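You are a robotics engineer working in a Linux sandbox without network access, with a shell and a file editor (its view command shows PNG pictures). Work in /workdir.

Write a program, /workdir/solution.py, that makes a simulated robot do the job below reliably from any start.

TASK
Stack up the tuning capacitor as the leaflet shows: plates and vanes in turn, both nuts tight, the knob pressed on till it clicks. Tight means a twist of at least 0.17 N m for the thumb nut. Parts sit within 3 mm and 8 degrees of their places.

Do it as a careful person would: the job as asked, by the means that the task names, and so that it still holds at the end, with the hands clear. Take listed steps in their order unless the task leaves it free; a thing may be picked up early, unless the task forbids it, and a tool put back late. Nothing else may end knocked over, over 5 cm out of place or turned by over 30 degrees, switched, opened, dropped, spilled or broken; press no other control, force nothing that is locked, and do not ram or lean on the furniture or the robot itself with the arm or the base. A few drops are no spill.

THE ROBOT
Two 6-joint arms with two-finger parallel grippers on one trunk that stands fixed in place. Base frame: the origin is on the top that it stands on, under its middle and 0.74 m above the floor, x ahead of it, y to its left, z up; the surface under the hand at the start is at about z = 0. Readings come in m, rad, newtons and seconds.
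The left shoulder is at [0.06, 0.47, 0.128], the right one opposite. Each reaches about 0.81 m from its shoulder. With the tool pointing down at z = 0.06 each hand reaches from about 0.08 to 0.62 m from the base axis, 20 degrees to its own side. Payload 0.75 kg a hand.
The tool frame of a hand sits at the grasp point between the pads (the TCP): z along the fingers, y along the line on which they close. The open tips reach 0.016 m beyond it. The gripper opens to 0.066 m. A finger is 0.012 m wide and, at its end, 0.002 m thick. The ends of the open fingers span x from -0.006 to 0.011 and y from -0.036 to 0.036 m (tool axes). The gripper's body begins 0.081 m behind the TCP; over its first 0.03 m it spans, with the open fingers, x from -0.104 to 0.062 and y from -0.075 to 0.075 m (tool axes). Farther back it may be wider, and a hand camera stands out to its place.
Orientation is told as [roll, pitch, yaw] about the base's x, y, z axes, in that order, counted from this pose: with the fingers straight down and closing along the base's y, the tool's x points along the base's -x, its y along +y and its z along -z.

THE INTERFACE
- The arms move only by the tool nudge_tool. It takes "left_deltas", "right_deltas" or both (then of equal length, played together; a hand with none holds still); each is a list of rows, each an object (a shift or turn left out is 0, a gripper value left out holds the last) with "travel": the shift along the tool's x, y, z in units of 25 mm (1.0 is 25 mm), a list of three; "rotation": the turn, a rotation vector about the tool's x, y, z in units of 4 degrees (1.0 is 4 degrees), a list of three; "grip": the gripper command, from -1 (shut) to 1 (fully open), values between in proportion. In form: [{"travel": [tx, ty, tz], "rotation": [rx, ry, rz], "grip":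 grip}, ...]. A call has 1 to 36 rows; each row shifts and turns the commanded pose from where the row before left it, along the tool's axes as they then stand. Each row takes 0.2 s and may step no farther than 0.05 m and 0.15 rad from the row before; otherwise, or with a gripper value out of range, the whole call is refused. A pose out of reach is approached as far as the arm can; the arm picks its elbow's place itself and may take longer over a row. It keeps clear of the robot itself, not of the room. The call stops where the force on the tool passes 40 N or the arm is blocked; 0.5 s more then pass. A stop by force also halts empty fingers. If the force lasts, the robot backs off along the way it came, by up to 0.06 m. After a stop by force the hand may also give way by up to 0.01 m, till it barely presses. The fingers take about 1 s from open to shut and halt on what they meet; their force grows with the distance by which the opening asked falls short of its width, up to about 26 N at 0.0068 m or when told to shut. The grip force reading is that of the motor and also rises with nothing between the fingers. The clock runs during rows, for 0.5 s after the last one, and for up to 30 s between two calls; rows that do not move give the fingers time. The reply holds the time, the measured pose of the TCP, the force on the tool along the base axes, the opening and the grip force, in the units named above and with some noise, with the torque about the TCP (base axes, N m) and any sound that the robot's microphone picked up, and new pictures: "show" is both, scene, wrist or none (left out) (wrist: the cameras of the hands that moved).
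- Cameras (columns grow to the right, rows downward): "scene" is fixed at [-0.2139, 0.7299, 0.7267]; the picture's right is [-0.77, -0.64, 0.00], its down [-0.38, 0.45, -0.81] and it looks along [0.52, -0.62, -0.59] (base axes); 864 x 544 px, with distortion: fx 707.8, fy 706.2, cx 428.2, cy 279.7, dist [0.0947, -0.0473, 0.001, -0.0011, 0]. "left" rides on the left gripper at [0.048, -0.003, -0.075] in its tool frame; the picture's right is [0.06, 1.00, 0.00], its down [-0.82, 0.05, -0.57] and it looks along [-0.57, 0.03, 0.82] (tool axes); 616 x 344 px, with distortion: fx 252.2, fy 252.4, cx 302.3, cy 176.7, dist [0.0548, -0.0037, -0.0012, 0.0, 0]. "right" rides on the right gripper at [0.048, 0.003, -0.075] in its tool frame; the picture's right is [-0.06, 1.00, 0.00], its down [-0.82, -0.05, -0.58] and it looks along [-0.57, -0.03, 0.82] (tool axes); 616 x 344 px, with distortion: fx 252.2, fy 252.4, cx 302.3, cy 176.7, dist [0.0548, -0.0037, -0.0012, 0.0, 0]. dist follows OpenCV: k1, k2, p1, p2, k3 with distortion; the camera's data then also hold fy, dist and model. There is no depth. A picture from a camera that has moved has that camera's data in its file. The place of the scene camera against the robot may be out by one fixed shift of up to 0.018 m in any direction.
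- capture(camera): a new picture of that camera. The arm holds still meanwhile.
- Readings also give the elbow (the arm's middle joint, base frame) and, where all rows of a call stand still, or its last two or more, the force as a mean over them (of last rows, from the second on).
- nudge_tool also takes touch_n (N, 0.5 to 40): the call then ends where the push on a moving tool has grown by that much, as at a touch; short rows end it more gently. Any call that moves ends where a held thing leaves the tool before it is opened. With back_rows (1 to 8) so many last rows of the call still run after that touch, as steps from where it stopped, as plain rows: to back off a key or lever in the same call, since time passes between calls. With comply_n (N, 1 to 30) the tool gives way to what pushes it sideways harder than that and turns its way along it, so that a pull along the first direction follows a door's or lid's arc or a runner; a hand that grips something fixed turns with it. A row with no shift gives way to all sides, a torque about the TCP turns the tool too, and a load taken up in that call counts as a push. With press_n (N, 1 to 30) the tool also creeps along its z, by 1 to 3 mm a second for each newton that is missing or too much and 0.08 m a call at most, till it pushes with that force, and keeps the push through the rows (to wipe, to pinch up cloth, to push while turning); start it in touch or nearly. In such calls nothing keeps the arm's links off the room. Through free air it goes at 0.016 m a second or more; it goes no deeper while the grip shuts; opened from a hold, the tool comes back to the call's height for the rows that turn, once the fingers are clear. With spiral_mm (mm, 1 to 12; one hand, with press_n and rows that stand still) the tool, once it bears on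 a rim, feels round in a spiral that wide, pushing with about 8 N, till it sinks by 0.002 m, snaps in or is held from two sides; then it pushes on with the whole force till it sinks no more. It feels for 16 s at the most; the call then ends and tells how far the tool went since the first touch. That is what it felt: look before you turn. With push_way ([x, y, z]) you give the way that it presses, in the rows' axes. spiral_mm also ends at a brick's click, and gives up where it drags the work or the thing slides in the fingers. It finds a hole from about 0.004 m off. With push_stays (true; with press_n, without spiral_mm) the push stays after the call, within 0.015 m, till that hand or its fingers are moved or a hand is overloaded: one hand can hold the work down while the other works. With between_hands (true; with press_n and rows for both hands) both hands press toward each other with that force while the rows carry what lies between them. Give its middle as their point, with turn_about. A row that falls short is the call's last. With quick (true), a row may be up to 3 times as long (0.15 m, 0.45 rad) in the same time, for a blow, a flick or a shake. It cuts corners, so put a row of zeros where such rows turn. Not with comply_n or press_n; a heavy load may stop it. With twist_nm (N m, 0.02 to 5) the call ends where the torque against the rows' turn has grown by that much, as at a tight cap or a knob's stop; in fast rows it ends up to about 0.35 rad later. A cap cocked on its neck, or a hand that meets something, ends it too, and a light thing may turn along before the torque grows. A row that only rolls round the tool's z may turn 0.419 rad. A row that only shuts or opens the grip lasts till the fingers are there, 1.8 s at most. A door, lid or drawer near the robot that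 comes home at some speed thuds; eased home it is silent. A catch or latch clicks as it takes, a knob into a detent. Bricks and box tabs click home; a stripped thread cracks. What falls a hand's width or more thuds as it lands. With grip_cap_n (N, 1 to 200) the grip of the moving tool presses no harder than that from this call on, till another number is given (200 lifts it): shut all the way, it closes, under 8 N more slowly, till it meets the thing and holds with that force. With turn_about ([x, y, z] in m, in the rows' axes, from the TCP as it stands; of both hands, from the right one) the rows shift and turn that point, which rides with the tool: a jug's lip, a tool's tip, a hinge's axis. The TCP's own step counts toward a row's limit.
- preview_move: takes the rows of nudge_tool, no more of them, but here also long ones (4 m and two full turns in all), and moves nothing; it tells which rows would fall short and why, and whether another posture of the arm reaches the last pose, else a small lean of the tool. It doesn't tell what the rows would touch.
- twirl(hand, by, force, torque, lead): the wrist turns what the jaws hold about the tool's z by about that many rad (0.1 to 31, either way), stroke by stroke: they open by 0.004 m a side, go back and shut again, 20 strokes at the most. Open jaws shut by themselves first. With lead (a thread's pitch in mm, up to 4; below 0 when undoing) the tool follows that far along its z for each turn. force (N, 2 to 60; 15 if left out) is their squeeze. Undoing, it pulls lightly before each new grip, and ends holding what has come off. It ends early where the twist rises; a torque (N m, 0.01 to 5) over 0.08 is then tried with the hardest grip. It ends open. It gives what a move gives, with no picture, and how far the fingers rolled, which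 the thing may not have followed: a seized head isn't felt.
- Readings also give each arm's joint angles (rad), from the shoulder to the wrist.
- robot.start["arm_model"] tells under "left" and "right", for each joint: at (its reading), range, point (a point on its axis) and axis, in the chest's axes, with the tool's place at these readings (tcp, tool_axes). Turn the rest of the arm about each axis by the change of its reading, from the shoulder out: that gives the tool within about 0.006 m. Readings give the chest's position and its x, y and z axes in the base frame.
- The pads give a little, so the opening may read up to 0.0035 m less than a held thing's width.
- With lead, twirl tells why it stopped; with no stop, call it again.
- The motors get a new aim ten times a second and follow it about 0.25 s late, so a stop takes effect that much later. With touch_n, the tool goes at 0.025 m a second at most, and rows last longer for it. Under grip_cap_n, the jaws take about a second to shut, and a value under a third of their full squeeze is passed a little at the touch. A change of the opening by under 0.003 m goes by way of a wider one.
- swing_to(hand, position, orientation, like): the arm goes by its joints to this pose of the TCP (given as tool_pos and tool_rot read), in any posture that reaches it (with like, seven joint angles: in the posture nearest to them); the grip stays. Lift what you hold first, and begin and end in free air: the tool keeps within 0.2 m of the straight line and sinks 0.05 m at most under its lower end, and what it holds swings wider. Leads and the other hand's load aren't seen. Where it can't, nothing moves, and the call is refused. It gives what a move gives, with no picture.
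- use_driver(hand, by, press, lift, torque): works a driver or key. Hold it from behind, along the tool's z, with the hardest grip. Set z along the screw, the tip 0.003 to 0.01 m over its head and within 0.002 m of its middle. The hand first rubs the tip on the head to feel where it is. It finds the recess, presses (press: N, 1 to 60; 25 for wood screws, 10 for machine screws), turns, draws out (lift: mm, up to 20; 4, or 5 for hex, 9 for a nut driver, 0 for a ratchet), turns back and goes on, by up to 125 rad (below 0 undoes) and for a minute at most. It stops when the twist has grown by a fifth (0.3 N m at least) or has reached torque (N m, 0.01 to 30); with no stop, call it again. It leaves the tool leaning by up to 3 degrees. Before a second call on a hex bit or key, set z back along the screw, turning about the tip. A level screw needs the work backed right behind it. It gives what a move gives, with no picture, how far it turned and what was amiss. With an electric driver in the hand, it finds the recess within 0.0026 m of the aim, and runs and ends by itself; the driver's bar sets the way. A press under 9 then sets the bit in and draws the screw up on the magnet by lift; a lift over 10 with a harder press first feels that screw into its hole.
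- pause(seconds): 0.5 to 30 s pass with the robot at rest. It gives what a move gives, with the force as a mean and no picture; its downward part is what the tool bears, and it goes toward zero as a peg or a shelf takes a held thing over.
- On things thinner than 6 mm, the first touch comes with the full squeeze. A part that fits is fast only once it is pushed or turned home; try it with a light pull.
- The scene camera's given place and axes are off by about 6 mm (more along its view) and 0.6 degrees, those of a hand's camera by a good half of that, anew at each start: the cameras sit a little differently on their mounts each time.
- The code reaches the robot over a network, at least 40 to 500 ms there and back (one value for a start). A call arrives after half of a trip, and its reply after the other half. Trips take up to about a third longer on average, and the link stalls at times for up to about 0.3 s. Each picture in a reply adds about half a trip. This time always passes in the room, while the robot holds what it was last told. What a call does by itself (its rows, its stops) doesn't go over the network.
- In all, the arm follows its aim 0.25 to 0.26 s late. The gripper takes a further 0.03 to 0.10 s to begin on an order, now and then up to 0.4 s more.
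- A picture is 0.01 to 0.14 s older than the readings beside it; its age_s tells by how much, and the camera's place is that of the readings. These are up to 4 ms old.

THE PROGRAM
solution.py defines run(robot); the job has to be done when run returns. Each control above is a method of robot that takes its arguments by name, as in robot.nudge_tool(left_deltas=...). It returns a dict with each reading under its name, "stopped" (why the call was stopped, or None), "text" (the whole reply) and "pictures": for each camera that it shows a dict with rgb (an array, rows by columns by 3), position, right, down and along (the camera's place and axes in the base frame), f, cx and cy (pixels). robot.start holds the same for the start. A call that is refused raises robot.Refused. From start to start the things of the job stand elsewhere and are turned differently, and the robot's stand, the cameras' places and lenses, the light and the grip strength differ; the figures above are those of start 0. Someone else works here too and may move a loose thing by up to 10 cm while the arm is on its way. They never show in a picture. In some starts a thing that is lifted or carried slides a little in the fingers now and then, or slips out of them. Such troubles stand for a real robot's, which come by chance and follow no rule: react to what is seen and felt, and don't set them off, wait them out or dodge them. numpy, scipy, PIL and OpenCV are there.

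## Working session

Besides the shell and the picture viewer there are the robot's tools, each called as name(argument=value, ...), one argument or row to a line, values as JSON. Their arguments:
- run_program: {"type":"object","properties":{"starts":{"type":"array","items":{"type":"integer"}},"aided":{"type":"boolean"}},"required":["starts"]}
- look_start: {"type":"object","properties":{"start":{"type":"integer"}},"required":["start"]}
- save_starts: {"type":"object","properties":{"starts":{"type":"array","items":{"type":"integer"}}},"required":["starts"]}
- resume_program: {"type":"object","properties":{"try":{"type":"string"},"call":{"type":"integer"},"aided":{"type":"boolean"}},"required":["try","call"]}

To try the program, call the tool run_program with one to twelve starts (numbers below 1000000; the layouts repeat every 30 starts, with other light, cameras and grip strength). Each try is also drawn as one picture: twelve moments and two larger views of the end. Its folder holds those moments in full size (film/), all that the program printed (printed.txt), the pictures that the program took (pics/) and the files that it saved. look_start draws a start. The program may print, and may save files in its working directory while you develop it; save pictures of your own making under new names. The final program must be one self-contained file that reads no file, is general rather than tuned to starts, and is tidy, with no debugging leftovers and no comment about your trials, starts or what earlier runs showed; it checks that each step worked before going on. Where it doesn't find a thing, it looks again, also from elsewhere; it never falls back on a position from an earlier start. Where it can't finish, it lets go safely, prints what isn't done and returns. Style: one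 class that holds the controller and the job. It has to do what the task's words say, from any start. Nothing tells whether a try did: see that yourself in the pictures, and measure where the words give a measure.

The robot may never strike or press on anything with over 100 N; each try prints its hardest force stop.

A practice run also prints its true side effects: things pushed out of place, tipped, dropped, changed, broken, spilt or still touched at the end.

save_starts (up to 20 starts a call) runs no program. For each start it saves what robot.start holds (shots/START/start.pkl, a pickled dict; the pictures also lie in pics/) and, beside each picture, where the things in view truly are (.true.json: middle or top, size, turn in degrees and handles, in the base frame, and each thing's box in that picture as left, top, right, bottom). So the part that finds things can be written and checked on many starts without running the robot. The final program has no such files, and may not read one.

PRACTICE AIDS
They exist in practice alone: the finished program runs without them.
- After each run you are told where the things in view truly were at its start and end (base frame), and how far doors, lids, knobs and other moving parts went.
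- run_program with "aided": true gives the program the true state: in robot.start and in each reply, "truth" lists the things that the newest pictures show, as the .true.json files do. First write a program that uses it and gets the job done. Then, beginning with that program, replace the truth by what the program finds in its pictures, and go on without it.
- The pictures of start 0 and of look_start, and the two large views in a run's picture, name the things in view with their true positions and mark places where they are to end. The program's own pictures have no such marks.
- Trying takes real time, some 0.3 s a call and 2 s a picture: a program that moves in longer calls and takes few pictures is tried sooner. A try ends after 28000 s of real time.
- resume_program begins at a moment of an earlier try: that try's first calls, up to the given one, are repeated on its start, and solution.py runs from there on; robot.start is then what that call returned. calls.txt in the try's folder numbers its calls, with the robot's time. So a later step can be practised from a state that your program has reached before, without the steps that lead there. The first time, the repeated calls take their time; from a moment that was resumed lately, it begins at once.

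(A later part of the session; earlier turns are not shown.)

```bash
cd /workdir; ls; wc src/*.py; cat b.sh; cat st.py; python st.py 032_start332 032_start335 032_start339 032_start344 032_start351 032_start358 032_start343 032_start359
```

```text
__pycache__
b.sh
dev.py
exp
kin.py
mont.py
old
pics
pm.py
runs
shots
solution.py
src
st.py
start0
sub.py
tmp
tr.sh
   108    339   2456 src/a_geom.py
   179   1117   7624 src/b_shape.py
   153   1094   7842 src/c_view.py
    92    565   4024 src/d_arm.py
   198   1533  10524 src/e_parts.py
    95    594   4575 src/f_calib.py
    52    390   2927 src/g_map.py
   194   1427  11013 src/h_find.py
   217   1303  11606 src/m_motion.py
   221   1781  14080 src/n_see.py
   279   2035  16948 src/o_hand.py
   246   1672  14029 src/p_mount.py
   161   1133   9215 src/q_base.py
    78    659   5496 src/r_parts.py
   168    845   8070 src/s_job.py
  2441  16487 130429 total
#!/bin/bash
cd /workdir; cat src/*.py exp/dbg.py exp/$1.py > solution.py; python3 -m py_compile solution.py
# st.py RUN... : per step: time, and notable events
import sys,re
for d in sys.argv[1:]:
    out=[];cur=None;t0=0
    for l in open(f'runs/{d}/trace.txt'):
        p=l.split()
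        if len(p)<3 or not p[0].isdigit(): continue
        i,t,w=p[0],int(p[1][:-1]),p[2]
        if w=='=====':
            if p[-1]=='0': out.append(f'\n  {p[3]}{p[4][:2]}@{i}/{t}s' if 0 else f'| {p[3]}{p[4][:2]}@{i}/{t}:')
            else: out.append('+')
        elif w=='plunged': out.append('p')
        elif w=='shut': out.append('g' if abs(float(p[3])-float(p[4])+.0008)<.004 else f'G{float(p[3])*1e3:.0f}')
        elif w=='put': out.append('D')
        elif w=='LOST': out.append('L')
        elif w=='pull': out.append('PULL')
        elif w=='stroke': out.append('s')
        elif w=='twist': out.append('t' if p[3]=='True' else 'T')
        elif w=='cannot': out.append('X')
        elif w=='TIGHT': out.append('!')
        elif w=='SWING': out.append('R')
        elif w=='SEAT': out.append('o')
        elif w=='calibrated': out.append('c')
        elif w=='found' and p[3]=='base': out.append('B')
        elif w=='found' and p[3]=='collar': out.append('f')
        elif w=='STOPPED' and 'torque' not in l and 'twist' not in l: out.append('[F]' if 'force' in l else '[slip]' if 'left the' in l else '[blk]' if 'block' in l else '[?]')
        elif w=='real': out.append(f' END {t}s')
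    print(d,''.join(out))
032_start332 BccfgDPULLcc| 0pl@63/218:gpo| 1va@79/260:gpo| 2pl@97/303:+gpo| 3va@114/344:gD+L+gpo| 4pl@145/420:G56+gD+gppo| 5va@188/515:+gpo| 6pl@207/560:gLoooccoooL+gDL+gpo| 7va@287/882:fgD+L+fgD+L+fgLoooccoooL+g[slip]L+ END 1300s
032_start335 BccfgDPULLcc| 0pl@62/215:gLoLffffffff+gpooL+gD+gp[F][F][F][slip]LoL+gDL+G0LL+gpo| 1va@330/1126:+gpo| 2pl@349/1170:gLoooccoooL END 1303s
032_start339 Bc!cf| 0pl@31/125:gpo| 1va@50/182:gLoccoLf+gpo| 2pl@106/388:g[slip]L+[F]gD+gLoooccoooL+gDL+L+gpo| 3va@219/786:gD+L+gpo| 4pl@251/862:fgLoooccoooL+gDL+gppo| 5va@344/1236:G0+gD+L+ END 1303s
032_start344 BccfPULLcc| 0pl@47/196:gpo| 1va@66/248:gpo| 2pl@83/286:G56+gpo| 3va@109/348:+gpo| 4pl@127/388:gD+gLoooccoooL+gD+gpo| 5va@207/674:gD+L+L+fgpo| 6pl@243/768:gLoooccoooL+gDL+gpo| 7va@325/1118:gLoooccoooL END 1312s
032_start351 BccfPULLcBcc| 0pl@65/266:gpo| 1va@81/307:gpo| 2pl@100/355:gLooo| 3va@117/399:gLoooccoooL+gD+gpo| 4pl@189/682:gLoooccoooL+gDL+g[slip]L+gD[blk][slip]LoooL+gD[slip]L+g END 1304s
032_start358 BccfPULLcc| 0pl@47/190:L+gpo| 1va@67/252:gLoccoL+gD+gpo| 2pl@130/468:L+G57+gD+gpo| 3va@170/564:gLoooccoooL+gD+gpo| 4pl@241/819:fgLoooccoooL+gDL+gpo| 5va@326/1195:+L+L+ffffff END 1301s
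032_start343 BcBccfPULLcc| 0pl@63/258:gpo| 1va@79/297:gpo| 2pl@98/338:gLoooccoooL+gDL+gppo| 3va@183/680:gLoooccoooL+g[slip]L+gD+gpo| 4pl@270/1013:L+gpo| 5va@288/1059:L+L+fgpo| 6pl@316/1145:G55+gD+gLooocco END 1303s
032_start359 B!c!cfPULLcBcc| 0pl@67/259:gLo!ooL+gDL+gpo| 1va@130/507:gLoccoLfffffffffo END 925s
```

```bash
cd /workdir; cat exp/drop.py; cat exp/dbg.py; cat src/s_job.py
```

```text
CapacitorJob.nut_truth=lambda j,s:None;CapacitorJob.stack_truth=lambda j:None;CapacitorJob.dbg_show={}
def run(robot):
    import traceback
    spy=Spy(robot);j=CapacitorJob(spy);spy.job=j;spy.cap=1300
    seed=int(abs(robot.start['left_tool_pos'][0]*1e4+robot.start['right_tool_pos'][1]*1e4));rng=np.random.default_rng(seed)
    first=seed%3;done=set();thread=j.thread;j.say('FIRST',first)
    mode={n:('flip' if rng.random()<(.6 if n%2 else .3) else 'drop') for n in range(first,8)};mode[8]='drop'
    def faulty(arm,step):
        n=len(j.stack);m=j.mounting(arm,step,arm.load.T,arm.load.width)
        if mode.get(n)!='drop' or m is None or n in done: return thread(arm,step)
        done.add(n)
        T=j.base@step.seat@pose(rot_z(m.angle))@shift(z=step.mouth-step.seat[2,3]+.025)@inv(arm.load.T)
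        way=unit((true_tool(arm,arm.q)-T)[:3,3]*(1,1,0))*rng.choice([.005,.01,.02])
        if step.kind is PLATE: way=j.base[:3,:3]@np.array([rng.uniform(-.006,.006),rng.choice([-.005,-.009]),0])
        q=readings_for(arm,shift(*way)@T)
        if q is None: return thread(arm,step)
        j.travel(arm,q);w=arm.width;j.say('INJECT',step.kind.name,way*1e3)
        j.set_grip(arm,w+.005);j.set_grip(arm,0)
        j.send(arm,[],still=2,show='wrist');j.check_load(arm,.002)
        return thread(arm,step)
    j.thread=faulty
    pick=j.pick
    def flipping(part,step=None):
        n=len(j.stack)
        if step is None or mode.get(n)!='flip' or n in done: return pick(part,step)
        done.add(n);options=j.grasp_options
        j.grasp_options=lambda p:[o for o in options(p) if o.T[2,0]>.6 and not o.grip.on_part]
        try:
            if j.plan_grasp(part,None) is None: return None
            arm=pick(part,None)
        finally: j.grasp_options=options
        if arm:
            j.say('INJECT flip',part.kind.name);ghost=new_part(part.kind,np.eye(4));j.lost.append(ghost)
            arm.load.T=twins(part.kind,arm.load.T)[part.kind is PLATE];j.put_down(arm);j.parts[-1].failures=-20
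    j.pick=flipping
    astray=j.astray_in
    def told(views,kind):
        p=astray(views,kind)
        T={tuple(t['centre']):t for r in spy.log[-len(views)-1:] for t in r.get('truth') or [] if KINDS.get(t['name']) is kind and norm(np.subtract(t['centre'][:2],j.base[:2,3]))<.15}
        j.say('TRUE',[(np.array(c),t['tilt']) for c,t in T.items() if t['tilt']>2 or c[2]<.02]);return p
    j.astray_in=told
    try: j.run()
    except BaseException: j.say(traceback.format_exc()[-300:])
    finally: spy.save()


import pickle, time
class Spy:
    def __init__(s,r): s.r=r;s.start=r.start;s.Refused=r.Refused;s.log=[dict(r.start,tag='start')];s.tag='';s.extra={};s.txt=open('trace.txt','w');s.t0=time.time();s.np=0;s.truth={};s.job=None;s.cap=1e9
    def __getattr__(s,n):
        def f(**k):
            if s.log[-1].get('t',0)>getattr(s,'cap',1e9): raise KeyboardInterrupt('cap')
            r=getattr(s.r,n)(**k);e=dict(r,tag=s.tag,call=n,args={a:b for a,b in k.items() if 'deltas' not in a},**s.extra)
            if e.get('pictures'): e['pictures']={c:{k:v for k,v in p.items() if k!='rgb'} for c,p in e['pictures'].items()};s.np+=1
            if getattr(s,'job',None): e['state']=dict(errors={a.hand:a.errors for a in s.job.arms},base=s.job.base,load={a.hand:a.load and (a.load.kind.name,a.load.T) for a in s.job.arms})
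            s.log.append(e)
            for k in r:
                if 'sound' in k or 'hear' in k: s.say('SOUND',k,r[k])
            if n not in('nudge_tool','swing_to','capture','preview_move'): s.say('TEXT',' | '.join(l for l in r['text'].split('\n') if not l.startswith(('left_','right_','chest'))))
            for t in r.get('truth') or []: s.truth[(t['name'],tuple(t['centre']))]=t
            return r
        return f
    def say(s,*a):
        def fm(x):
            if isinstance(x,(tuple,list)): return '('+' '.join(map(fm,x))+')'
            if isinstance(x,np.ndarray): return '['+' '.join((f'{v:.1f}' if np.abs(x).max()>.99 else f'{v:.4f}') for v in x.ravel())+']'
            if isinstance(x,float): return f'{x:.4f}' if abs(x)<.1 else f'{x:.2f}'
            return str(x)
        s.txt.write(f'{len(s.log)-1} {s.log[-1].get("t",0):.0f}s '+' '.join(map(fm,a))+'\n');s.txt.flush()
    def save(s):
        s.say('real time',time.time()-s.t0,'cpu',time.process_time(),'pictures',s.np)
        s.log[0]['pictures']={c:{} for c in s.log[0].get('pictures',{})}
        pickle.dump(s.log,open('log.pkl','wb'))
np.set_printoptions(linewidth=200,suppress=True,precision=4)
CapacitorJob.say=lambda self,*a: self.robot.say(*a)
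KINDS={'notched plate':PLATE,'brass vane':VANE,'ceramic end plate':END_PLATE,'red collar':COLLAR,'thumb nut':NUT,'fluted black knob':KNOB}
def true_parts(T):
    out=[]
    for t in T:
        if t['name'] in KINDS:
            k=KINDS[t['name']];R=rot_z(t['yaw']*DEG);m=k.middle*[1,1,0]+[0,0,t['size'][2]/2]
            p=new_part(k,pose(R,t['centre']-R@m));p.tilt=t['tilt']
            if not any(o.kind is k and norm(o.T[:3,3]-p.T[:3,3])<.01 for o in out): out.append(p)
    return out

def resumed(robot,folder,call):
    L=pickle.load(open('/workdir/runs/'+folder+'/log.pkl','rb'));st=L[call]['state'];n=int(folder.split('start')[1])
    first=dict(L[0]);first['pictures']={}
    import json,glob
    for h in('left','right'):
        f=sorted(glob.glob(f'/workdir/runs/{folder}/pics/000_{h}.json'))[0];p=json.load(open(f));p['rgb']=cv2.imread(f[:-4]+'png')[...,::-1].copy();first['pictures'][h]=p
    spy=Spy(robot);spy.start=first;j=CapacitorJob(spy);spy.job=j;j.note(robot.start);j.base=st['base'];j.marks=[j.base];j.leaflet=flat(.6,0,0)
    for a in j.arms:
        a.errors=st['errors'][a.hand];a.aim=a.q;l=st['load'][a.hand]
        if l:
            k=[k for k in KINDS.values() if k.name==l[0]][0];a.load=Record(kind=k,T=l[1],width=a.width,part=new_part(k,np.eye(4)))
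    return spy,j
def near_truth(j,names,r=.07):
    return [(t['name'][:7],np.array(t['centre'])*1e3,t['yaw'],t['tilt']) for t in j.robot.log[-1].get('truth',[]) if t['name'] in names and norm(np.subtract(t['centre'][:2],j.base[:2,3]))<r]

    # ------------------------------------------------------------ the job

    def get_bearings(self):
        """Finds the base, learns from it how both arms truly stand, and then finds the loose parts."""
        for arm in self.arms:
            self.sight_fingers(self.look(arm, grip=OPEN))
        for turned in (0.0, 0.4, -0.4):
            self.robot.tag = 'survey'  #dbg
            views = self.survey(turned)
            self.robot.tag = 'calib'  #dbg
            self.map_table(views)
            if self.find_base(views) and all(self.calibrate(arm, 4, 0.025) for arm in self.arms[::-1]):
                self.map_table(views)
                self.find_parts(views, 0.5)
                self.clear_map()
                self.robot.tag = 'shift'  #dbg
                return
        raise Unfinished('the base was not found')

    def find_base_again(self):
        """Measures the base anew: near where it should be, or else wherever it turns up on the table."""
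        self.mark_base(self.base)
        arms = sorted(self.arms, key=lambda arm: norm(true_tool(arm, arm.q)[:3, 3] - self.base[:3, 3]))
        for turned in (None, 0.0, 0.4, -0.4):
            if (turned is None or self.find_base(self.survey(turned))) and all(self.calibrate(arm, 2, 0.02) for arm in arms):
                self.base_fresh = True
                return
        raise Unfinished('the base was lost from sight')

    def finds_more(self, kind, views, least):
        missing = self.missing(kind)
        self.find_parts(views, least)
        return self.missing(kind) < missing

    def search_nearby(self, kind):
        """Looks for a missing part round about where one went missing; tells whether one was found."""
        for part in self.lost[::-1]:
            if part.kind is kind and not part.sought and part.score > 0.55:
                part.sought, place = True, apply(part.T, kind.middle) * (1, 1, 0)
                for least, distance in ((0.62, 0.3), (0.58, 0.18)):
                    if self.finds_more(kind, self.look_around(place, distance, 3), least):
                        return True
        return False

    def search_capacitor(self, kind):
        """Looks on and against the capacitor, if a flat part has gone missing there; tells whether it was found."""
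        fallen, self.fallen = self.fallen, False
        views = self.look_around(apply(self.base, (0, 0, 0.04)), 0.24, 6) if fallen and not kind.round else []
        part = self.astray_in(views, kind) if views else None
        if part is None:
            return False
        before = [other for other in self.lost if other.astray is not None]
        if len(before) > 7:
            raise Unfinished(f'a {kind.name} is caught in the capacitor')
        part.tried = before[-1].tried if before else []
        self.parts.append(part)
        return True

    def take_spare(self, kind, least):
        """Counts the best runner-up of the searches as a part, to be looked at closely; tells whether there was one."""
        spares = [part for part in self.spares if part.kind is kind and part.score > least]
        if spares:
            self.parts.append(max(spares, key=lambda part: part.score))
        return bool(spares)

    def search_table(self, kind):
        """Looks for a missing part all over the table in several ways; tells whether one was found."""
        return any(self.finds_more(kind, self.survey(*next(self.searches)), 0.5) or self.take_spare(kind, 0.35) for _ in SEARCHES)

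    def choose(self, step):
        """The loose part that is handiest for a step."""
        def cost(part):
            plan = self.plan_grasp(part, step)
            return (20 if plan is None else plan.total) + 2 * part.failures - part.score - 50 * (part.astray is not None)

        kind = step.kind
        if not (self.search_capacitor(kind) or any(part.kind is kind for part in self.parts)
                or self.search_nearby(kind) or self.take_spare(kind, 0.5) or self.search_table(kind)):
            raise Unfinished(f'no {kind.name} was found')
        parts = [part for part in self.parts if part.kind is kind]
        return parts[0] if len(parts) == 1 else min(parts, key=cost)

    def finish(self, arm, step, held, tight):
        """Sees to it that a part that was let go on its pins is home; tells whether it is, or None if it is not on them."""
        for attempt in range(4):
            seen = self.check_seat(arm, step)
            if seen is None and not self.base_fresh:
                self.find_base_again()
                seen = self.check_seat(arm, step)
            if seen is None:
                return None
            if seen.home and (tight or step.kind is not NUT) and (self.clicked() or step.kind is not KNOB):
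                return True
            if attempt == 3:
                break
            if step.kind is KNOB:
                self.press_knob(arm, step)
            elif step.kind is NUT:
                tight = self.retighten(arm, step, np.clip(seen.T[2, 3] / MM - 2, 0, 5.6))
            else:
                with contextlib.suppress(Dropped):
                    self.reseat(arm, step, held, seen)
        return False

    def put_on(self, step):
        """Fetches a part and puts it in its place; tells whether it is home there."""
        self.fallen = False
        for attempt in range(24):
            if len(self.stack) <= 6 and norm(self.base[:3, 3] - self.base_placed) > 0.02:
                self.bring_base_in_reach()
            self.say('=====', len(self.stack), step.kind.name, attempt)  #dbg
            arm, held, tight = None, None, False
            try:
                arm = self.pick(self.choose(step), step)
                held = arm and arm.load
                seat = arm and self.thread(arm, step)
                if seat is None:
                    continue
                if step.kind is NUT:
                    tight = self.tighten(arm, step, seat)
                else:
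                    self.lower(arm, step, seat)
                    self.release(arm)
            except Dropped:
                if arm is None or norm(self.lost[-1].T[:2, 3] - self.base[:2, 3]) > 0.1:
                    continue
            home = self.finish(arm, step, held, tight)
            if home is None:
                self.lose(new_part(step.kind, shift(*self.base[:2, 3]), 1.0))
                if self.search_capacitor(step.kind) or self.search_nearby(step.kind) or self.search_table(step.kind):
                    continue
                home = self.finish(arm, step, held, tight)
            if home is None:
                break
            return home
        raise Unfinished(f'the {step.kind.name} could not be put on')

    def let_go(self):
        """Sets down what the hands still hold, and takes them clear."""
        for arm in self.arms:
            try:
                if arm.load is not None:
                    self.rise(arm, SHAFT_TOP + 0.028)
                    self.put_down(arm)
            except Exception:
                arm.load = None
            self.set_grip(arm, min(OPEN, arm.width + 0.012))
            self.rise(arm, SHAFT_TOP + 0.028)
            self.park(arm)

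    def run(self):
        steps, faults = assembly_steps(), []
        try:
            self.get_bearings()
            self.bring_base_in_reach()
            for step in steps:
                self.robot.tag = f'step{len(self.stack)}'  #dbg
                if not self.put_on(step):
                    faults.append(f'the {step.kind.name} (part {len(self.stack) + 1}) is on, but not surely home')
                self.stack.append(step)
                self.base_fresh = False
                self.stack_truth()  #dbg
        except Exception as trouble:
            import traceback; self.say(traceback.format_exc())  #dbg
            faults.append(f'{trouble}; still to go on: ' + ', '.join(step.kind.name for step in steps[len(self.stack):]))
        self.let_go()
        print('Not done: ' + '; '.join(faults) if faults else 'The capacitor is stacked, both nuts are tight and the knob has clicked.')
```

```bash
cd /workdir; cat src/o_hand.py; cat src/e_parts.py
```

```text
    # ------------------------------------------------------------ picking up

    def mounting(self, arm, step, held, width):
        """The best turn of a part that sits at held in the hand for going on at step; None if there is none."""
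        kind, best = step.kind, None
        lean = np.arccos(np.clip(-held[2, 2], -1, 1))
        tips = apply(inv(held), fingertips(width))[:, 2].reshape(2, 2)
        askew = kind is PLATE and np.ptp(tips.mean(0)) > 0.0028 and tips.mean(0).max() > 0.0012
        off_axis = (kind is NUT or kind is KNOB) and norm(held[:2, 3] + held[:2, 2] * kind.middle[2]) > 0.004
        if lean > kind.most_lean or tips.min() < -0.007 or tips.mean() > kind.shallowest or askew or off_axis:
            return None
        for angle in np.arange(12) * np.pi / 6 if kind.round else (0,):
            seated = self.base @ step.seat @ pose(rot_z(angle)) @ inv(held)
            poses = [shift(z=z) @ seated for z in np.linspace(0, step.mouth + 0.012 - step.seat[2, 3], 4)]
            readings = [readings_for(arm, T) for T in poses]
            if any(q is None for q in readings) or (kind is NUT and self.astride(arm, step, 0.012) is None):
                continue
            pins = apply(self.base, PINS)
            gap = min(hand_gap(T, width + extra, pins) for T in poses for extra in (0, 0.008))
            room = min(self.clearance(arm, q, width + 0.01, with_base=False) for q in readings[::3])
            if gap > 0.001 and room > 0.005:
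                q = readings[-1]
                cost = 300 * max(0, 0.005 - gap) + 0.1 * abs(q[5]) + 3 * max(0, 0.75 - q[2]) + 3 * max(0, abs(q[5]) - 2.7)
                if best is None or cost < best.cost:
                    best = Record(cost=cost, angle=angle)
        return best

    def grasp_options(self, part):
        """All grips of a part with the leans that the hand may take, cheapest first; after a miss the fingers go in closer."""
        kind, options, lowest = part.kind, [], lowest_point(part)
        leeway = ((0.014, 0.014, 0.008) if kind.round else (0.012, 0.005, 0.005))[len(part.tried) % 3]
        for grip in kind.grips:
            if not grip.tilts[0] <= tilt_of(part.T) <= grip.tilts[1]:
                continue
            upright = part.T @ grip.T
            contact = np.array([0.003 * (not kind.round), 0, grip.contact])
            slope = -np.arcsin(np.clip(upright[2, 1], -1, 1))
            thin = kind is PLATE and not grip.on_part
            for level, pitch in itertools.product((0, 0.5, 1) if 0.06 < abs(slope) < 0.7 else (0,), PITCHES):
                T = turned_about(upright, contact, turn((-level * slope, 0, 0)) @ rot_y(pitch))
                T = T @ shift(z=thin * abs(level * slope) * grip.width / 2)
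                lean = np.arccos(np.clip(-T[2, 2], -1, 1))
                if lean < 1.1:
                    opening = min(OPEN, grip.width + (0.018 if grip.pinch else 0.012 if grip.on_part else leeway))
                    sunk = max(0.0, lowest - apply(T, fingertips(opening))[:, 2].min())
                    cost = 3 * abs(pitch) + 2 * abs(level * slope) + 1.5 * lean + 250 * sunk + grip.cost + 3 * (abs(pitch) > 2.55)
                    cost += 3 * (abs(pitch) > 1.9 and T[2, 0] < 0)
                    cost += thin * 2000 * max(0.0, sunk - (0.0005 if level else 0.0025))
                    cost += sum(2.5 * likeness(T, failed.T) + 3 * (failed.width == grip.width) * (kind is PLATE)
                                for failed in part.tried)
                    options.append(Record(T=T, grip=grip, width=grip.width, opening=opening, cost=cost))
        return sorted(options, key=lambda option: option.cost)

    def plan_grasp(self, part, step, before=None, firmness=0.0):
        """The best grasp of a part: rather one that lets it go on at step directly, and one like the plan before."""
        others = [apply(p.T, p.kind.points[::3]) for p in self.parts
                  if p is not part and norm(p.T[:3, 3] - part.T[:3, 3]) < 0.2]
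        others += [apply(self.base @ done.seat, done.kind.points[::3]) for done in self.stack]
        others = np.vstack([apply(self.base, PINS), apply(self.base, BASE.points), *others])
        best = None
        for option in self.grasp_options(part):
            if best is not None and option.cost > best.total:
                break
            for arm in self.arms:
                ends = [readings_for(arm, option.T @ shift(z=z)) for z in (0.004, -0.035)]
                if any(q is None for q in ends):
                    continue
                room = min(self.clearance(arm, q, option.opening, with_base=False) for q in ends) - 0.003 * part.refusals
                gap = min(hand_gap(option.T @ shift(z=z), option.opening, others) for z in (0, -0.02))
                if room < 0.002:
                    continue
                q = ends[1]
                total = (option.cost + 60 * max(0, 0.02 - room) + 300 * max(0, 0.008 - room)
                         + 400 * max(0, 0.004 - gap) + min(4, 1500 * max(0, 0.001 - gap)) * (tilt_of(part.T) > 2)
                         + 0.1 * abs(q[5]) + 3 * max(0, 0.75 - q[2]) + 0.15 * norm(q - arm.q) + self.landing_cost(part, option))
                if before is not None:
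                    total += firmness * (not same_way(before, arm, option.T))
                if step is not None and (best is None or total < best.total):
                    mounting = self.mounting(arm, step, inv(option.T) @ part.T, option.width)
                    total += 4 if mounting is None else mounting.cost
                if best is None or total < best.total:
                    best = Record(**vars(option), arm=arm, total=total)
        if best: self.say('grasp', best.arm.hand, [g is best.grip for g in part.kind.grips].index(True), round(best.cost, 2), round(best.total, 2), np.arccos(-best.T[2, 2]) / DEG)  #dbg
        return best

    def landing_cost(self, part, option):
        """Grows with the share of the fingertips that would come down on something that lies on the mat."""
        tips = apply(option.T, np.vstack([fingertips(option.opening + extra) for extra in (-0.004, 0.004, 0.01)]))
        if not part.views or option.grip.on_part or lowest_point(part) > 0.005:
            return 0.0
        risk = np.interp(tips[:, 2], (0.006, 0.008, 0.011, 0.016), (5, 3, 1.5 * (part.kind is PLATE), 0))
        seen = np.array([mat_at(view, tips * (1, 1, 0)) for view in part.views])
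        return np.mean(((seen.min(0) < 0) & (seen.max(0) <= 0)) * risk)

    def approach(self, plan):
        """The pose, backed off along the fingers, from which the hand goes in."""
        for back in (0.075, 0.055):
            q = readings_for(plan.arm, plan.T @ shift(z=-back))
            if q is not None and self.clearance(plan.arm, q, plan.opening) > 0.005:
                return plan.T @ shift(z=-back)
        return plan.T @ shift(z=-0.035)

    def pick(self, part, step=None):
        """Looks at a part from close by and picks it up; gives the arm that holds it, or None."""
        plan, examined = self.plan_grasp(part, step), False
        for firmness in (0.3, 0.7, 1.5, 5):
            if plan is not None:
                self.make_way(plan.arm)
                view = self.look(plan.arm, readings_for(plan.arm, self.approach(plan)), grip=OPEN)
                there = self.sight_part(view, part, part.kind.sure_score) or examined
                if not there:
                    there = examined = self.examine(part)
            if plan is None or not there:
                self.lose(part)
                return None
            before, plan = plan, self.plan_grasp(part, step, plan, firmness)
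            if plan is not None and same_way(before, plan.arm, plan.T) and norm(plan.arm.q - view.q) < 0.01:
                if self.grasp(part, plan):
                    return plan.arm
                break
        part.failures += 1
        if part.astray is not None:
            self.lose(part)
        return None

    def grasp(self, part, plan):
        """Goes in from the approach, shuts the fingers and lifts; tells whether the part came along."""
        arm, kind = plan.arm, part.kind
        held = inv(plan.T) @ part.T
        part.tried.append(plan)
        if not self.can_follow(arm, [readings_for(arm, plan.T @ shift(z=z)) for z in (-0.035, 0.004)]):
            self.say('cannot follow')  #dbg
            part.refusals += 1
            return False
        self.slide(arm, true_tool(arm, arm.q), plan.T @ shift(z=-0.03), grip=plan.opening, still=2, show='wrist')
        before = apply(part.T, kind.middle)
        seen = plan.grip.pinch or self.sight_part(self.wrist_view(arm, self.reply), part, kind.sure_score)
        if not seen and not kind.round:
            self.retreat(arm, self.approach(plan))
            self.lose(part)
            return False
        moved = apply(part.T, kind.middle) - before
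        goal = shift(*moved) @ plan.T
        above = goal @ shift(z=-0.022)
        q = readings_for(arm, above)
        within = min(kind.aim_within, (plan.opening - plan.width) / 4.5)
        if norm(moved) > 0.008 or q is None or not self.settle(arm, q, np.array([(0, 0, TIP)]), within):
            self.retreat(arm, self.approach(plan))
            return False
        softness = min(1.0, (norm(goal[:2, 3] - arm.shoulder[:2]) / 0.45) ** 2)
        if not self.descend(arm, above, goal @ shift(z=kind.press * softness), 0.0012 + 0.004 * softness):
            self.swing(arm, arm.q)
        short = (inv(true_tool(arm, arm.q)) @ goal)[2, 3]
        self.say('at grasp', moved * 1e3, twist_of(inv(goal) @ true_tool(arm, arm.q)) * 1e3, self.reply[arm.hand + '_force'])  #dbg
        shut = short < TIP - plan.grip.contact + 0.0005 or len(part.tried) > 3
        if shut:
            self.set_grip(arm, 0)
        self.say('shut', arm.width, plan.width)  #dbg
        if shut and plan.grip.pinch:
            self.pluck(part, plan)
            return False
        if shut and abs(arm.width - plan.width + 0.0008) < (0.003 if kind.round else 0.005):
            arm.load = Record(kind=kind, part=part, T=shift(z=max(short, 0)) @ held, width=arm.width)
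            self.forget(part)
        else:
            if arm.width < 0.004 and (not seen or part.score < 0.75):
                self.lose(part)
            self.set_grip(arm, plan.opening)
        self.retreat(arm, self.approach(plan), show='none' if arm.load is None else 'wrist', still=2)
        return arm.load is not None and self.check_load(arm, 0.004) is not None

    def pluck(self, part, plan):
        """Draws out a part that stands on edge and is pinched by its sheet, and lays it on the mat."""
        arm = plan.arm
        arm.load = Record(kind=part.kind, part=part, T=inv(true_tool(arm, arm.q)) @ part.T, width=arm.width)
        self.forget(part)
        self.retreat(arm, plan.T @ shift(z=-0.04), step=0.005)
        self.rise(arm, SHAFT_TOP + 0.06)
        self.put_down(arm)

    def descend(self, arm, start, end, step):
        """Goes on from a settled pose along a line, keeping the aim's offset so that no joint stirs needlessly."""
        count = int(np.ceil(norm(end[:3, 3] - start[:3, 3]) / step + 1e-9))
        first = readings_for(arm, start)
        readings = [readings_for(arm, between(start, end, share)) for share in np.arange(1, count + 1) / count]
        aims = [arm.aim + q - first - 2 * LAG * np.clip((first - q) / 0.006, 0, 1) for q in readings if q is not None]
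        return self.send(arm, aims)

    def check_load(self, arm, doubt):
        """Measures the carried part anew and gives the view; if it cannot be made out, it is put down."""
        view = self.wrist_view(arm, self.reply) if arm.hand in (self.reply.get('pictures') or ()) else self.look(arm)
        if arm.width < arm.load.width - 0.014 or arm.width < 0.008:
            self.give_up_load(arm)
        if self.inspect_load(view, doubt) or self.inspect_load(view, 0.01):
            return view
        self.rise(arm, 0.13 if beyond_base(true_tool(arm, arm.q)[None, :3, 3], self.base) < 0.05 else 0)
        self.put_down(arm)
        return None

    def give_up_load(self, arm):
        """Takes note that the carried part has left the hand, and breaks off what was being done with it."""
        load, arm.load = arm.load, None
        self.lose(new_part(load.kind, shift(*true_tool(arm, arm.q)[:2, 3]), 1.0))
        self.set_grip(arm, load.width + 0.012)
        self.rise(arm, SHAFT_TOP + 0.028)
        raise Dropped(f'the {load.kind.name} left the {arm.hand} hand')

    def forget(self, part):
        self.parts = [other for other in self.parts if other is not part]
        self.spares = [other for other in self.spares if not overlap(other, part)]

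    def lose(self, part):
        self.say('LOST', part.kind.name, part.T[:3, 3])  #dbg
        self.forget(part)
        self.lost = [other for other in self.lost if other is not part] + [part]
        self.fallen |= norm(part.T[:2, 3] - self.base[:2, 3]) < 0.13

    # ------------------------------------------------------------ putting down

    def free_spots(self, arm, radius, keep_off, taker):
        """Places on the bare mat with room for a thing of this radius, the handiest for arm and taker first."""
        room = cv2.distanceTransform(self.mat.astype(np.uint8), cv2.DIST_L2, 3)[::5, ::5].ravel() * CELL
        spots = GRID[::5, ::5].reshape(-1, 3)
        for part in self.parts:
            room = np.minimum(room, np.linalg.norm(spots - apply(part.T, part.kind.middle), axis=1) - part.kind.radius)
        for centre in (self.base[:3, 3], *keep_off):
            room = np.minimum(room, np.linalg.norm(spots - centre, axis=1) - 0.11)
        cost = (np.linalg.norm(spots - true_tool(arm, arm.q)[:3, 3] * (1, 1, 0), axis=1)
                + sum(weight * np.maximum(0, np.abs(np.hypot(*(spots - one.shoulder)[:, :2].T) - 0.38) - 0.13)
                      for one, weight in ((arm, 3), (taker, 8)))
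                + 15 * np.maximum(0, radius + 0.022 - room) + 3 * np.maximum(0, 0.09 - self.beyond_room(spots + 0.05 * UP))
                + 5 * np.maximum(0, 0.17 - np.linalg.norm(spots, axis=1)) + 5 * np.maximum(0, 0.08 - spots[:, 0]))
        return spots[np.argsort(cost)[:150]]

    def plan_put_down(self, arm, keep_off, taker):
        """The tool's pose that sets the carried part on the mat as level as the hand's bulk allows."""
        load = arm.load
        level = inv(load.T)[:3, :3]
        lean = turn_of(align(level[:, 2], -UP))
        ways = [(most, 0.0) for most in (0.85, 0.77, 0.7, 0.55, 0.3, 0.0)]
        if load.kind.flip is not None and norm(lean) > TOPPLING:
            ways += [(norm(lean) - TOPPLING, lift) for lift in np.arange(5) * 0.015]
        for most, lift in sorted(ways, key=lambda way: norm(lean) - way[0] > TOPPLING + 0.01):
            rot = turn(unit(lean) * max(0.0, norm(lean) - most)) @ level
            lowest = min(lowest_point(Record(kind=load.kind, T=pose(rot) @ load.T)), (fingertips(load.width) @ rot[2]).min())
            middle = rot @ apply(load.T, load.kind.middle) * (1, 1, 0)
            for spot in self.free_spots(arm, load.kind.radius, keep_off, taker)[::3 if most else 1]:
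                found = []
                for heading in np.arange(12) * np.pi / 6:
                    T = flat(*spot[:2], heading) @ pose(rot, (lift - lowest) * UP - middle)
                    ends = [readings_for(arm, shift(z=z) @ T) for z in (-0.003, 0.05)]
                    if all(q is not None and self.clearance(arm, q) > 0.004 for q in ends):
                        found.append((norm(ends[1] - arm.q), T))
                if found:
                    return min(found, key=lambda item: item[0])[1]
        return None

    def put_down(self, arm, keep_off=(), taker=None):
        """Sets the carried part flat on a free piece of the mat, to be gripped anew from there."""
        load, keep_off = arm.load, list(keep_off)
        for _ in range(4):
            goal = self.plan_put_down(arm, keep_off, taker or arm)
            self.say('put down', load.kind.name, goal is not None and goal[:3, 3])  #dbg
            if goal is None:
                break
            if self.travel(arm, readings_for(arm, shift(z=0.05) @ goal), still=0):
                self.slide(arm, shift(z=0.05) @ goal, shift(z=-0.002) @ goal, step=0.007)
            T = true_tool(arm, arm.q)
            if norm(T[:3, 3] - goal[:3, 3]) < 0.022:
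                arm.load, rests = None, T @ load.T
                self.set_grip(arm, load.width + 0.014)
                self.retreat(arm, shift(z=0.02) @ T @ shift(z=-0.04), still=0)
                self.parts.append(new_part(load.kind, flat(*rests[:2, 3], yaw_of(rests))))
                self.parts[-1].failures = load.part.failures + 0.3
                return
            keep_off.append(goal[:3, 3] * (1, 1, 0))
            self.rise(arm, 0.1)
        raise Unfinished(f'there is no place to put the {load.kind.name} down')


# ---------------------------------------------------------------- the parts, their grips and their seats

TIP = 17.3 * MM
POST_TOP, SHAFT_TOP, SQUARE_TOP, DECK, PITCH = 91.8 * MM, 102 * MM, 71 * MM, 22.8 * MM, 12 * MM


def grip_at(x, y, heading, width, tips, touch, cost=0.0, on_part=False, tilts=(0, np.pi)):
    """A grip from above (mm): the tool's x along heading, the tips at one height and the contact at another."""
    return Record(T=pose(rot_z(heading + np.pi) @ DOWN, (x * MM, y * MM, tips * MM + TIP)), width=width * MM,
                  contact=TIP - (touch - tips) * MM, cost=cost, on_part=on_part, tilts=tilts, pinch=False)


def pinch_grips(z0, z1, places):
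    """Grips across a sheet that lies between two heights (mm); each reaches in over the edge at x, y, along a heading."""
    return [Record(T=flat(x * MM, y * MM, heading, (z0 + z1) / 2 * MM) @ pose(rot_y(np.pi / 2) @ rot_z(side * np.pi / 2))
                   @ shift(x=-0.003, z=0.013 - TIP), width=(z1 - z0) * MM, contact=TIP - 0.007, cost=3.0, on_part=True,
                   tilts=(0.6, 2.5), pinch=True)
            for x, y, heading in places for side in (-1, 1)]


def kind_of(name, shape, colour, grips, holes=((0, 0),), **traits):
    """A kind of part: how it looks, how it is gripped, where its holes are and how it wants handling."""
    points = shape.edges[:, :3] * MM
    middle = (points.min(0) + points.max(0)) / 2
    usual = dict(round=False, least_score=0.45, sure_score=0.45, most_lean=13 * DEG, aim_within=0.002, press=0.001,
                 plunge=0.017, started=0.004, flip=None)
    return Record(name=name, shape=shape, colour=colour, points=points, middle=middle, grips=grips,
                  radius=np.linalg.norm(points - middle, axis=1).max(),
                  holes=np.array([(x, y, 0) for x, y in holes]) * MM, **{**usual, **traits})


def round_kind(name, shape, colour, width, tips, touch, **traits):
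    grips = [grip_at(0, 0, a, width, tips, touch) for a in np.arange(16) * np.pi / 8]
    return kind_of(name, shape, colour, grips, round=True, aim_within=0.0012, **traits)


def strip_grips(y, width, touch, places):
    """Grips across a plate; those from which the camera sees both holes cost least."""
    return [grip_at(side * x, y, heading, width, 0, touch, cost + 0.8 * (side * np.cos(heading) < 0))
            for x, cost in places.items() for side in (-1, 1) for heading in (0, np.pi)]


POSTS = ((-POST_X, 0), (POST_X, 0))
PITCHES = np.r_[0, np.outer((8, 18, 30, 42, 54, 66, 80, 95, 115, 130, 142, 154, 170), (-1, 1)).ravel()] * DEG
WHITE, STEEL = ((0.2, 1.2), (0.12, 0.3), (-0.24, -0.04)), ((-0.45, 1.2), (0.13, 0.29), (-0.28, -0.06))
BRASS, BLACK = ((-0.5, 1.2), (0.15, 0.62), (0.22, 1.4)), ((-2.2, -0.45), (0.1, 0.36), (-0.24, 0.0))
RED, MIRRORING = ((-1.3, 0.3), (0.6, 1.6), (-0.25, 0.25)), ((-0.65, 1.2), (0.14, 0.28), (-0.28, 0.01))
BASE = kind_of('base', base_shape(), WHITE, [])
BOSS_GRIPS = [grip_at(side * POST_X, 0, a, 16, 5.5, 9, 2 + 0.8 * abs(np.cos(a)), True, (0, 2.0))
              for side in (-1, 1) for a in np.arange(8) * np.pi / 4]
BLADE_GRIPS = [grip_at(14 * np.cos(a), 14 * np.sin(a), a + side * np.pi / 2, 51.9, 3.5, 9.3, abs(a) / 2)
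               for a in np.arange(-60, 61, 15) * DEG for side in (-1, 1)]
PLATE_GRIPS = (strip_grips(-0.45, 44.3, 3.7, {36: 0, 27: 0.3, 45: 0.6}) + BOSS_GRIPS
               + pinch_grips(3.2, 4.3, [(x, 21.7, -np.pi / 2) for x in (0, -12, 12, -24, 24)] + [(x, -22.6, np.pi / 2) for x in (-27, 27)]))
END_PLATE_GRIPS = (strip_grips(-13, 54, 4, {26: 0, 18: 0.3, 8: 0.8, 36: 3})
                   + pinch_grips(0, 8, [(x, *edge) for x in (0, -24, 24) for edge in ((14, -np.pi / 2), (-40, np.pi / 2))]))
HUB_GRIPS = [grip_at(0, 0, a, 23.8, -1, 3, 0.7 + 0.7 * np.cos(a), True, (2.2, np.pi)) for a in np.arange(12) * np.pi / 6]
VANE_RIM = [(40 * np.cos(a), 40 * np.sin(a), a + np.pi) for a in (0, -0.6, 0.6, -1.2, 1.2)] + [(0, -27, 0), (0, 27, 0)]
VANE_GRIPS = BLADE_GRIPS + HUB_GRIPS + pinch_grips(8.6, 10, VANE_RIM)
PLATE = kind_of('plate', plate_shape(), STEEL, PLATE_GRIPS, POSTS, shallowest=0.0028, press=0.003, flip=rot_y(np.pi))
END_PLATE = kind_of('end plate', end_plate_shape(), WHITE, END_PLATE_GRIPS, POSTS, shallowest=0.005, plunge=0.027, started=0.0135)
VANE = kind_of('vane', vane_shape(), BRASS, VANE_GRIPS, shallowest=0.008, flip=turn((np.pi, 0, 0)))
COLLAR = round_kind('collar', round_shape(8.65, 0.5, 10, 3.27), RED, 17.7, 2, 6, shallowest=0.007, sure_score=0.6)
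NUT = round_kind('thumb nut', nut_shape(), MIRRORING, 24.8, 3, 8, shallowest=0.009, sure_score=0.6, most_lean=5 * DEG,
                 plunge=0.014, started=0.003)
KNOB = round_kind('knob', round_shape(18.6, 0.5, 20, 0), BLACK, 37.4, 6, 13, shallowest=0.014, most_lean=6 * DEG, started=0.002)


def new_part(kind, T, score=0.0, spread=None):
    """A loose part; if it has fallen on or against the capacitor, astray is its pose in the frame of the base."""
    return Record(kind=kind, T=T, score=score, spread=spread, views=[], tried=[], failures=0, refusals=0, sought=False,
                  astray=None)


def lowest_point(part):
    return apply(part.T, part.kind.points)[:, 2].min()


def fingertips(width):
    return np.array([(x, side * width / 2, TIP) for x in (-0.0025, 0.008) for side in (-1, 1)])


def assembly_steps():
    """What goes on, in the leaflet's order: the kind, its seat in the base's frame, and the top of its pins."""
    posts, shaft = (0, POST_Y * MM), (0, SHAFT_Y * MM)
    steps = []
    for level in range(4):
        steps.append(Record(kind=PLATE, seat=shift(*posts, DECK + level * PITCH), mouth=POST_TOP))
        steps.append(Record(kind=VANE, seat=shift(*shaft, DECK + level * PITCH), mouth=SHAFT_TOP))
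    top = DECK + 4 * PITCH
    steps.append(Record(kind=END_PLATE, seat=shift(*posts, top), mouth=SHAFT_TOP))
    steps.append(Record(kind=COLLAR, seat=shift(*shaft, top + 8 * MM), mouth=SHAFT_TOP))
    for side in (-1, 1):
        steps.append(Record(kind=NUT, seat=shift(side * POST_X * MM, POST_Y * MM, top + 8 * MM), mouth=POST_TOP))
    steps.append(Record(kind=KNOB, seat=shift(*shaft, top + 18 * MM), mouth=SHAFT_TOP))
    return steps


def stacked_shape(steps):
    """The base, hidden in part by what has been put on it."""
    def grown(inside, x, y):
        return lambda u, v: inside(u - x, v - y) + 0.6

    shape = base_shape()
    for step in steps:
        x, y, z = step.seat[:3, 3] / MM
        shape.slabs += [(z0 + z, z1 + z, grown(inside, x, y)) for z0, z1, inside in step.kind.shape.slabs]
        shape.rods += [(u + x, v + y, r + 0.6, z0 + z, z1 + z, 0) for u, v, r, z0, z1, _ in step.kind.shape.rods]
    return shape


def pin_points():
    """Points along the axes of the posts and the shaft, in the base's frame."""
    pins = ((-POST_X, POST_Y, POST_TOP), (POST_X, POST_Y, POST_TOP), (0, SHAFT_Y, SHAFT_TOP))
    return np.vstack([np.linspace((x * MM, y * MM, DECK), (x * MM, y * MM, top - 2 * MM), 16) for x, y, top in pins])


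PINS = pin_points()


# ---------------------------------------------------------------- the robot's own bulk

def hand_gap(T, width, points):
    """How near the fingers and the body of a hand at T come to these points."""
    x, y, z = (apply(inv(T), points) / MM).T
    y = np.abs(y) - width / 2 / MM
    levels = (-81, -52, -38, 17.3)
    finger = np.maximum.reduce([np.interp(z, levels, (-22, -28, -22.5, -2.5)) - x,
                                x - np.interp(z, levels, (22, 26, 29, 8)),
                                y - np.interp(z, levels, (29, 29, 27, 2)), -y, z - 17.3])
    rail = np.maximum.reduce([np.abs(x) - 26, np.abs(y + width / 2 / MM) - 75, z + 78])
    camera = np.sqrt((x - 50) ** 2 + (y + width / 2 / MM) ** 2 + (z + 80) ** 2) - 14
    return np.minimum.reduce([finger, rail, camera]).min() * MM


def hand_spheres(width):
    """Centres and radii in the tool frame: eight for the fingers, four for their rail and camera, four for the wrist."""
    w = width / 2 / MM
    fingers = [(x, side * (w + y), z, r) for side in (-1, 1)
               for x, y, z, r in ((3, 1, 12, 7), (3, 7, -12, 16), (-9, 14, -48, 21), (11, 14, -43, 20))]
    body = [(0, -52, -94, 30), (0, 0, -94, 30), (0, 52, -94, 30), (50, 0, -80, 14), (-83, 0, -122, 32),
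            (0, 0, -135, 34), (0, 0, -170, 36), (0, 0, -200, 38)]
    return np.array(fingers + body) * MM


def link_spheres(arm, q):
    """Centres and radii of the forearm, the elbow and the upper arm's corner, in the base frame."""
    q = q + arm.errors[:6]
    upper = rot_z(q[0]) @ rot_y(q[1])
    elbow, along = arm.shoulder + upper @ UPPER_ARM, (upper @ rot_y(q[2]))[:, 2]
    return np.array([(*(elbow + s * along), 0.04) for s in (0, 0.08, 0.16, 0.24)]
                    + [(*(arm.shoulder + 0.3 * upper[:, 2]), 0.05)])


def outside(*depths):
    """Distance from a body, given the distances beyond each of its bounding faces."""
    depths = np.array(depths)
    return np.linalg.norm(np.maximum(depths, 0), axis=0) + np.minimum(depths.max(0), 0)


def beyond_column(points, centre, radius, height):
    return outside(np.hypot(*(points[:, :2] - centre[:2]).T) - radius, points[:, 2] - height)


def beyond_rod(points, a, b, radius):
    share = np.clip((points - a) @ (b - a) / ((b - a) @ (b - a)), 0, 1)
    return np.linalg.norm(points - a - share[:, None] * (b - a), axis=1) - radius


LEAFLET_HALF, LEAFLET_DEPTH, LEAFLET_HEIGHT = 0.21, 0.0965, 0.265


def beyond_leaflet(points, T):
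    depth, side, z = np.abs(apply(inv(T), points)).T
    face = (depth * LEAFLET_HEIGHT + (z - LEAFLET_HEIGHT) * LEAFLET_DEPTH) / np.hypot(LEAFLET_HEIGHT, LEAFLET_DEPTH)
    return outside(side - LEAFLET_HALF, face, z - LEAFLET_HEIGHT)


def beyond_base(points, T):
    local = apply(inv(T), points)
    x, y, z = local.T
    return np.minimum.reduce([outside(np.abs(x) - 0.079, np.abs(y) - 0.061, z - DECK),
                              outside(np.abs(x) - 0.061, np.abs(y + 0.007) - 0.046, z - 0.093),
                              beyond_column(local, (0, SHAFT_Y * MM), 0.019, 0.112)])


def same_way(plan, arm, T):
    """Whether a grasp by this arm at T is approached as the planned one is."""
    return arm is plan.arm and norm(turn_of(inv(plan.T) @ T)) < 0.3


def overlap(a, b):
    """Whether two parts would lie in the same place."""
    apart = norm((apply(a.T, a.kind.middle) - apply(b.T, b.kind.middle))[:2])
    breadth = max(np.ptp(part.kind.points[:, :2], axis=0).min() for part in (a, b))
    return apart < max(breadth / 2 + 0.004, 0.024 * (a.kind is b.kind))
```

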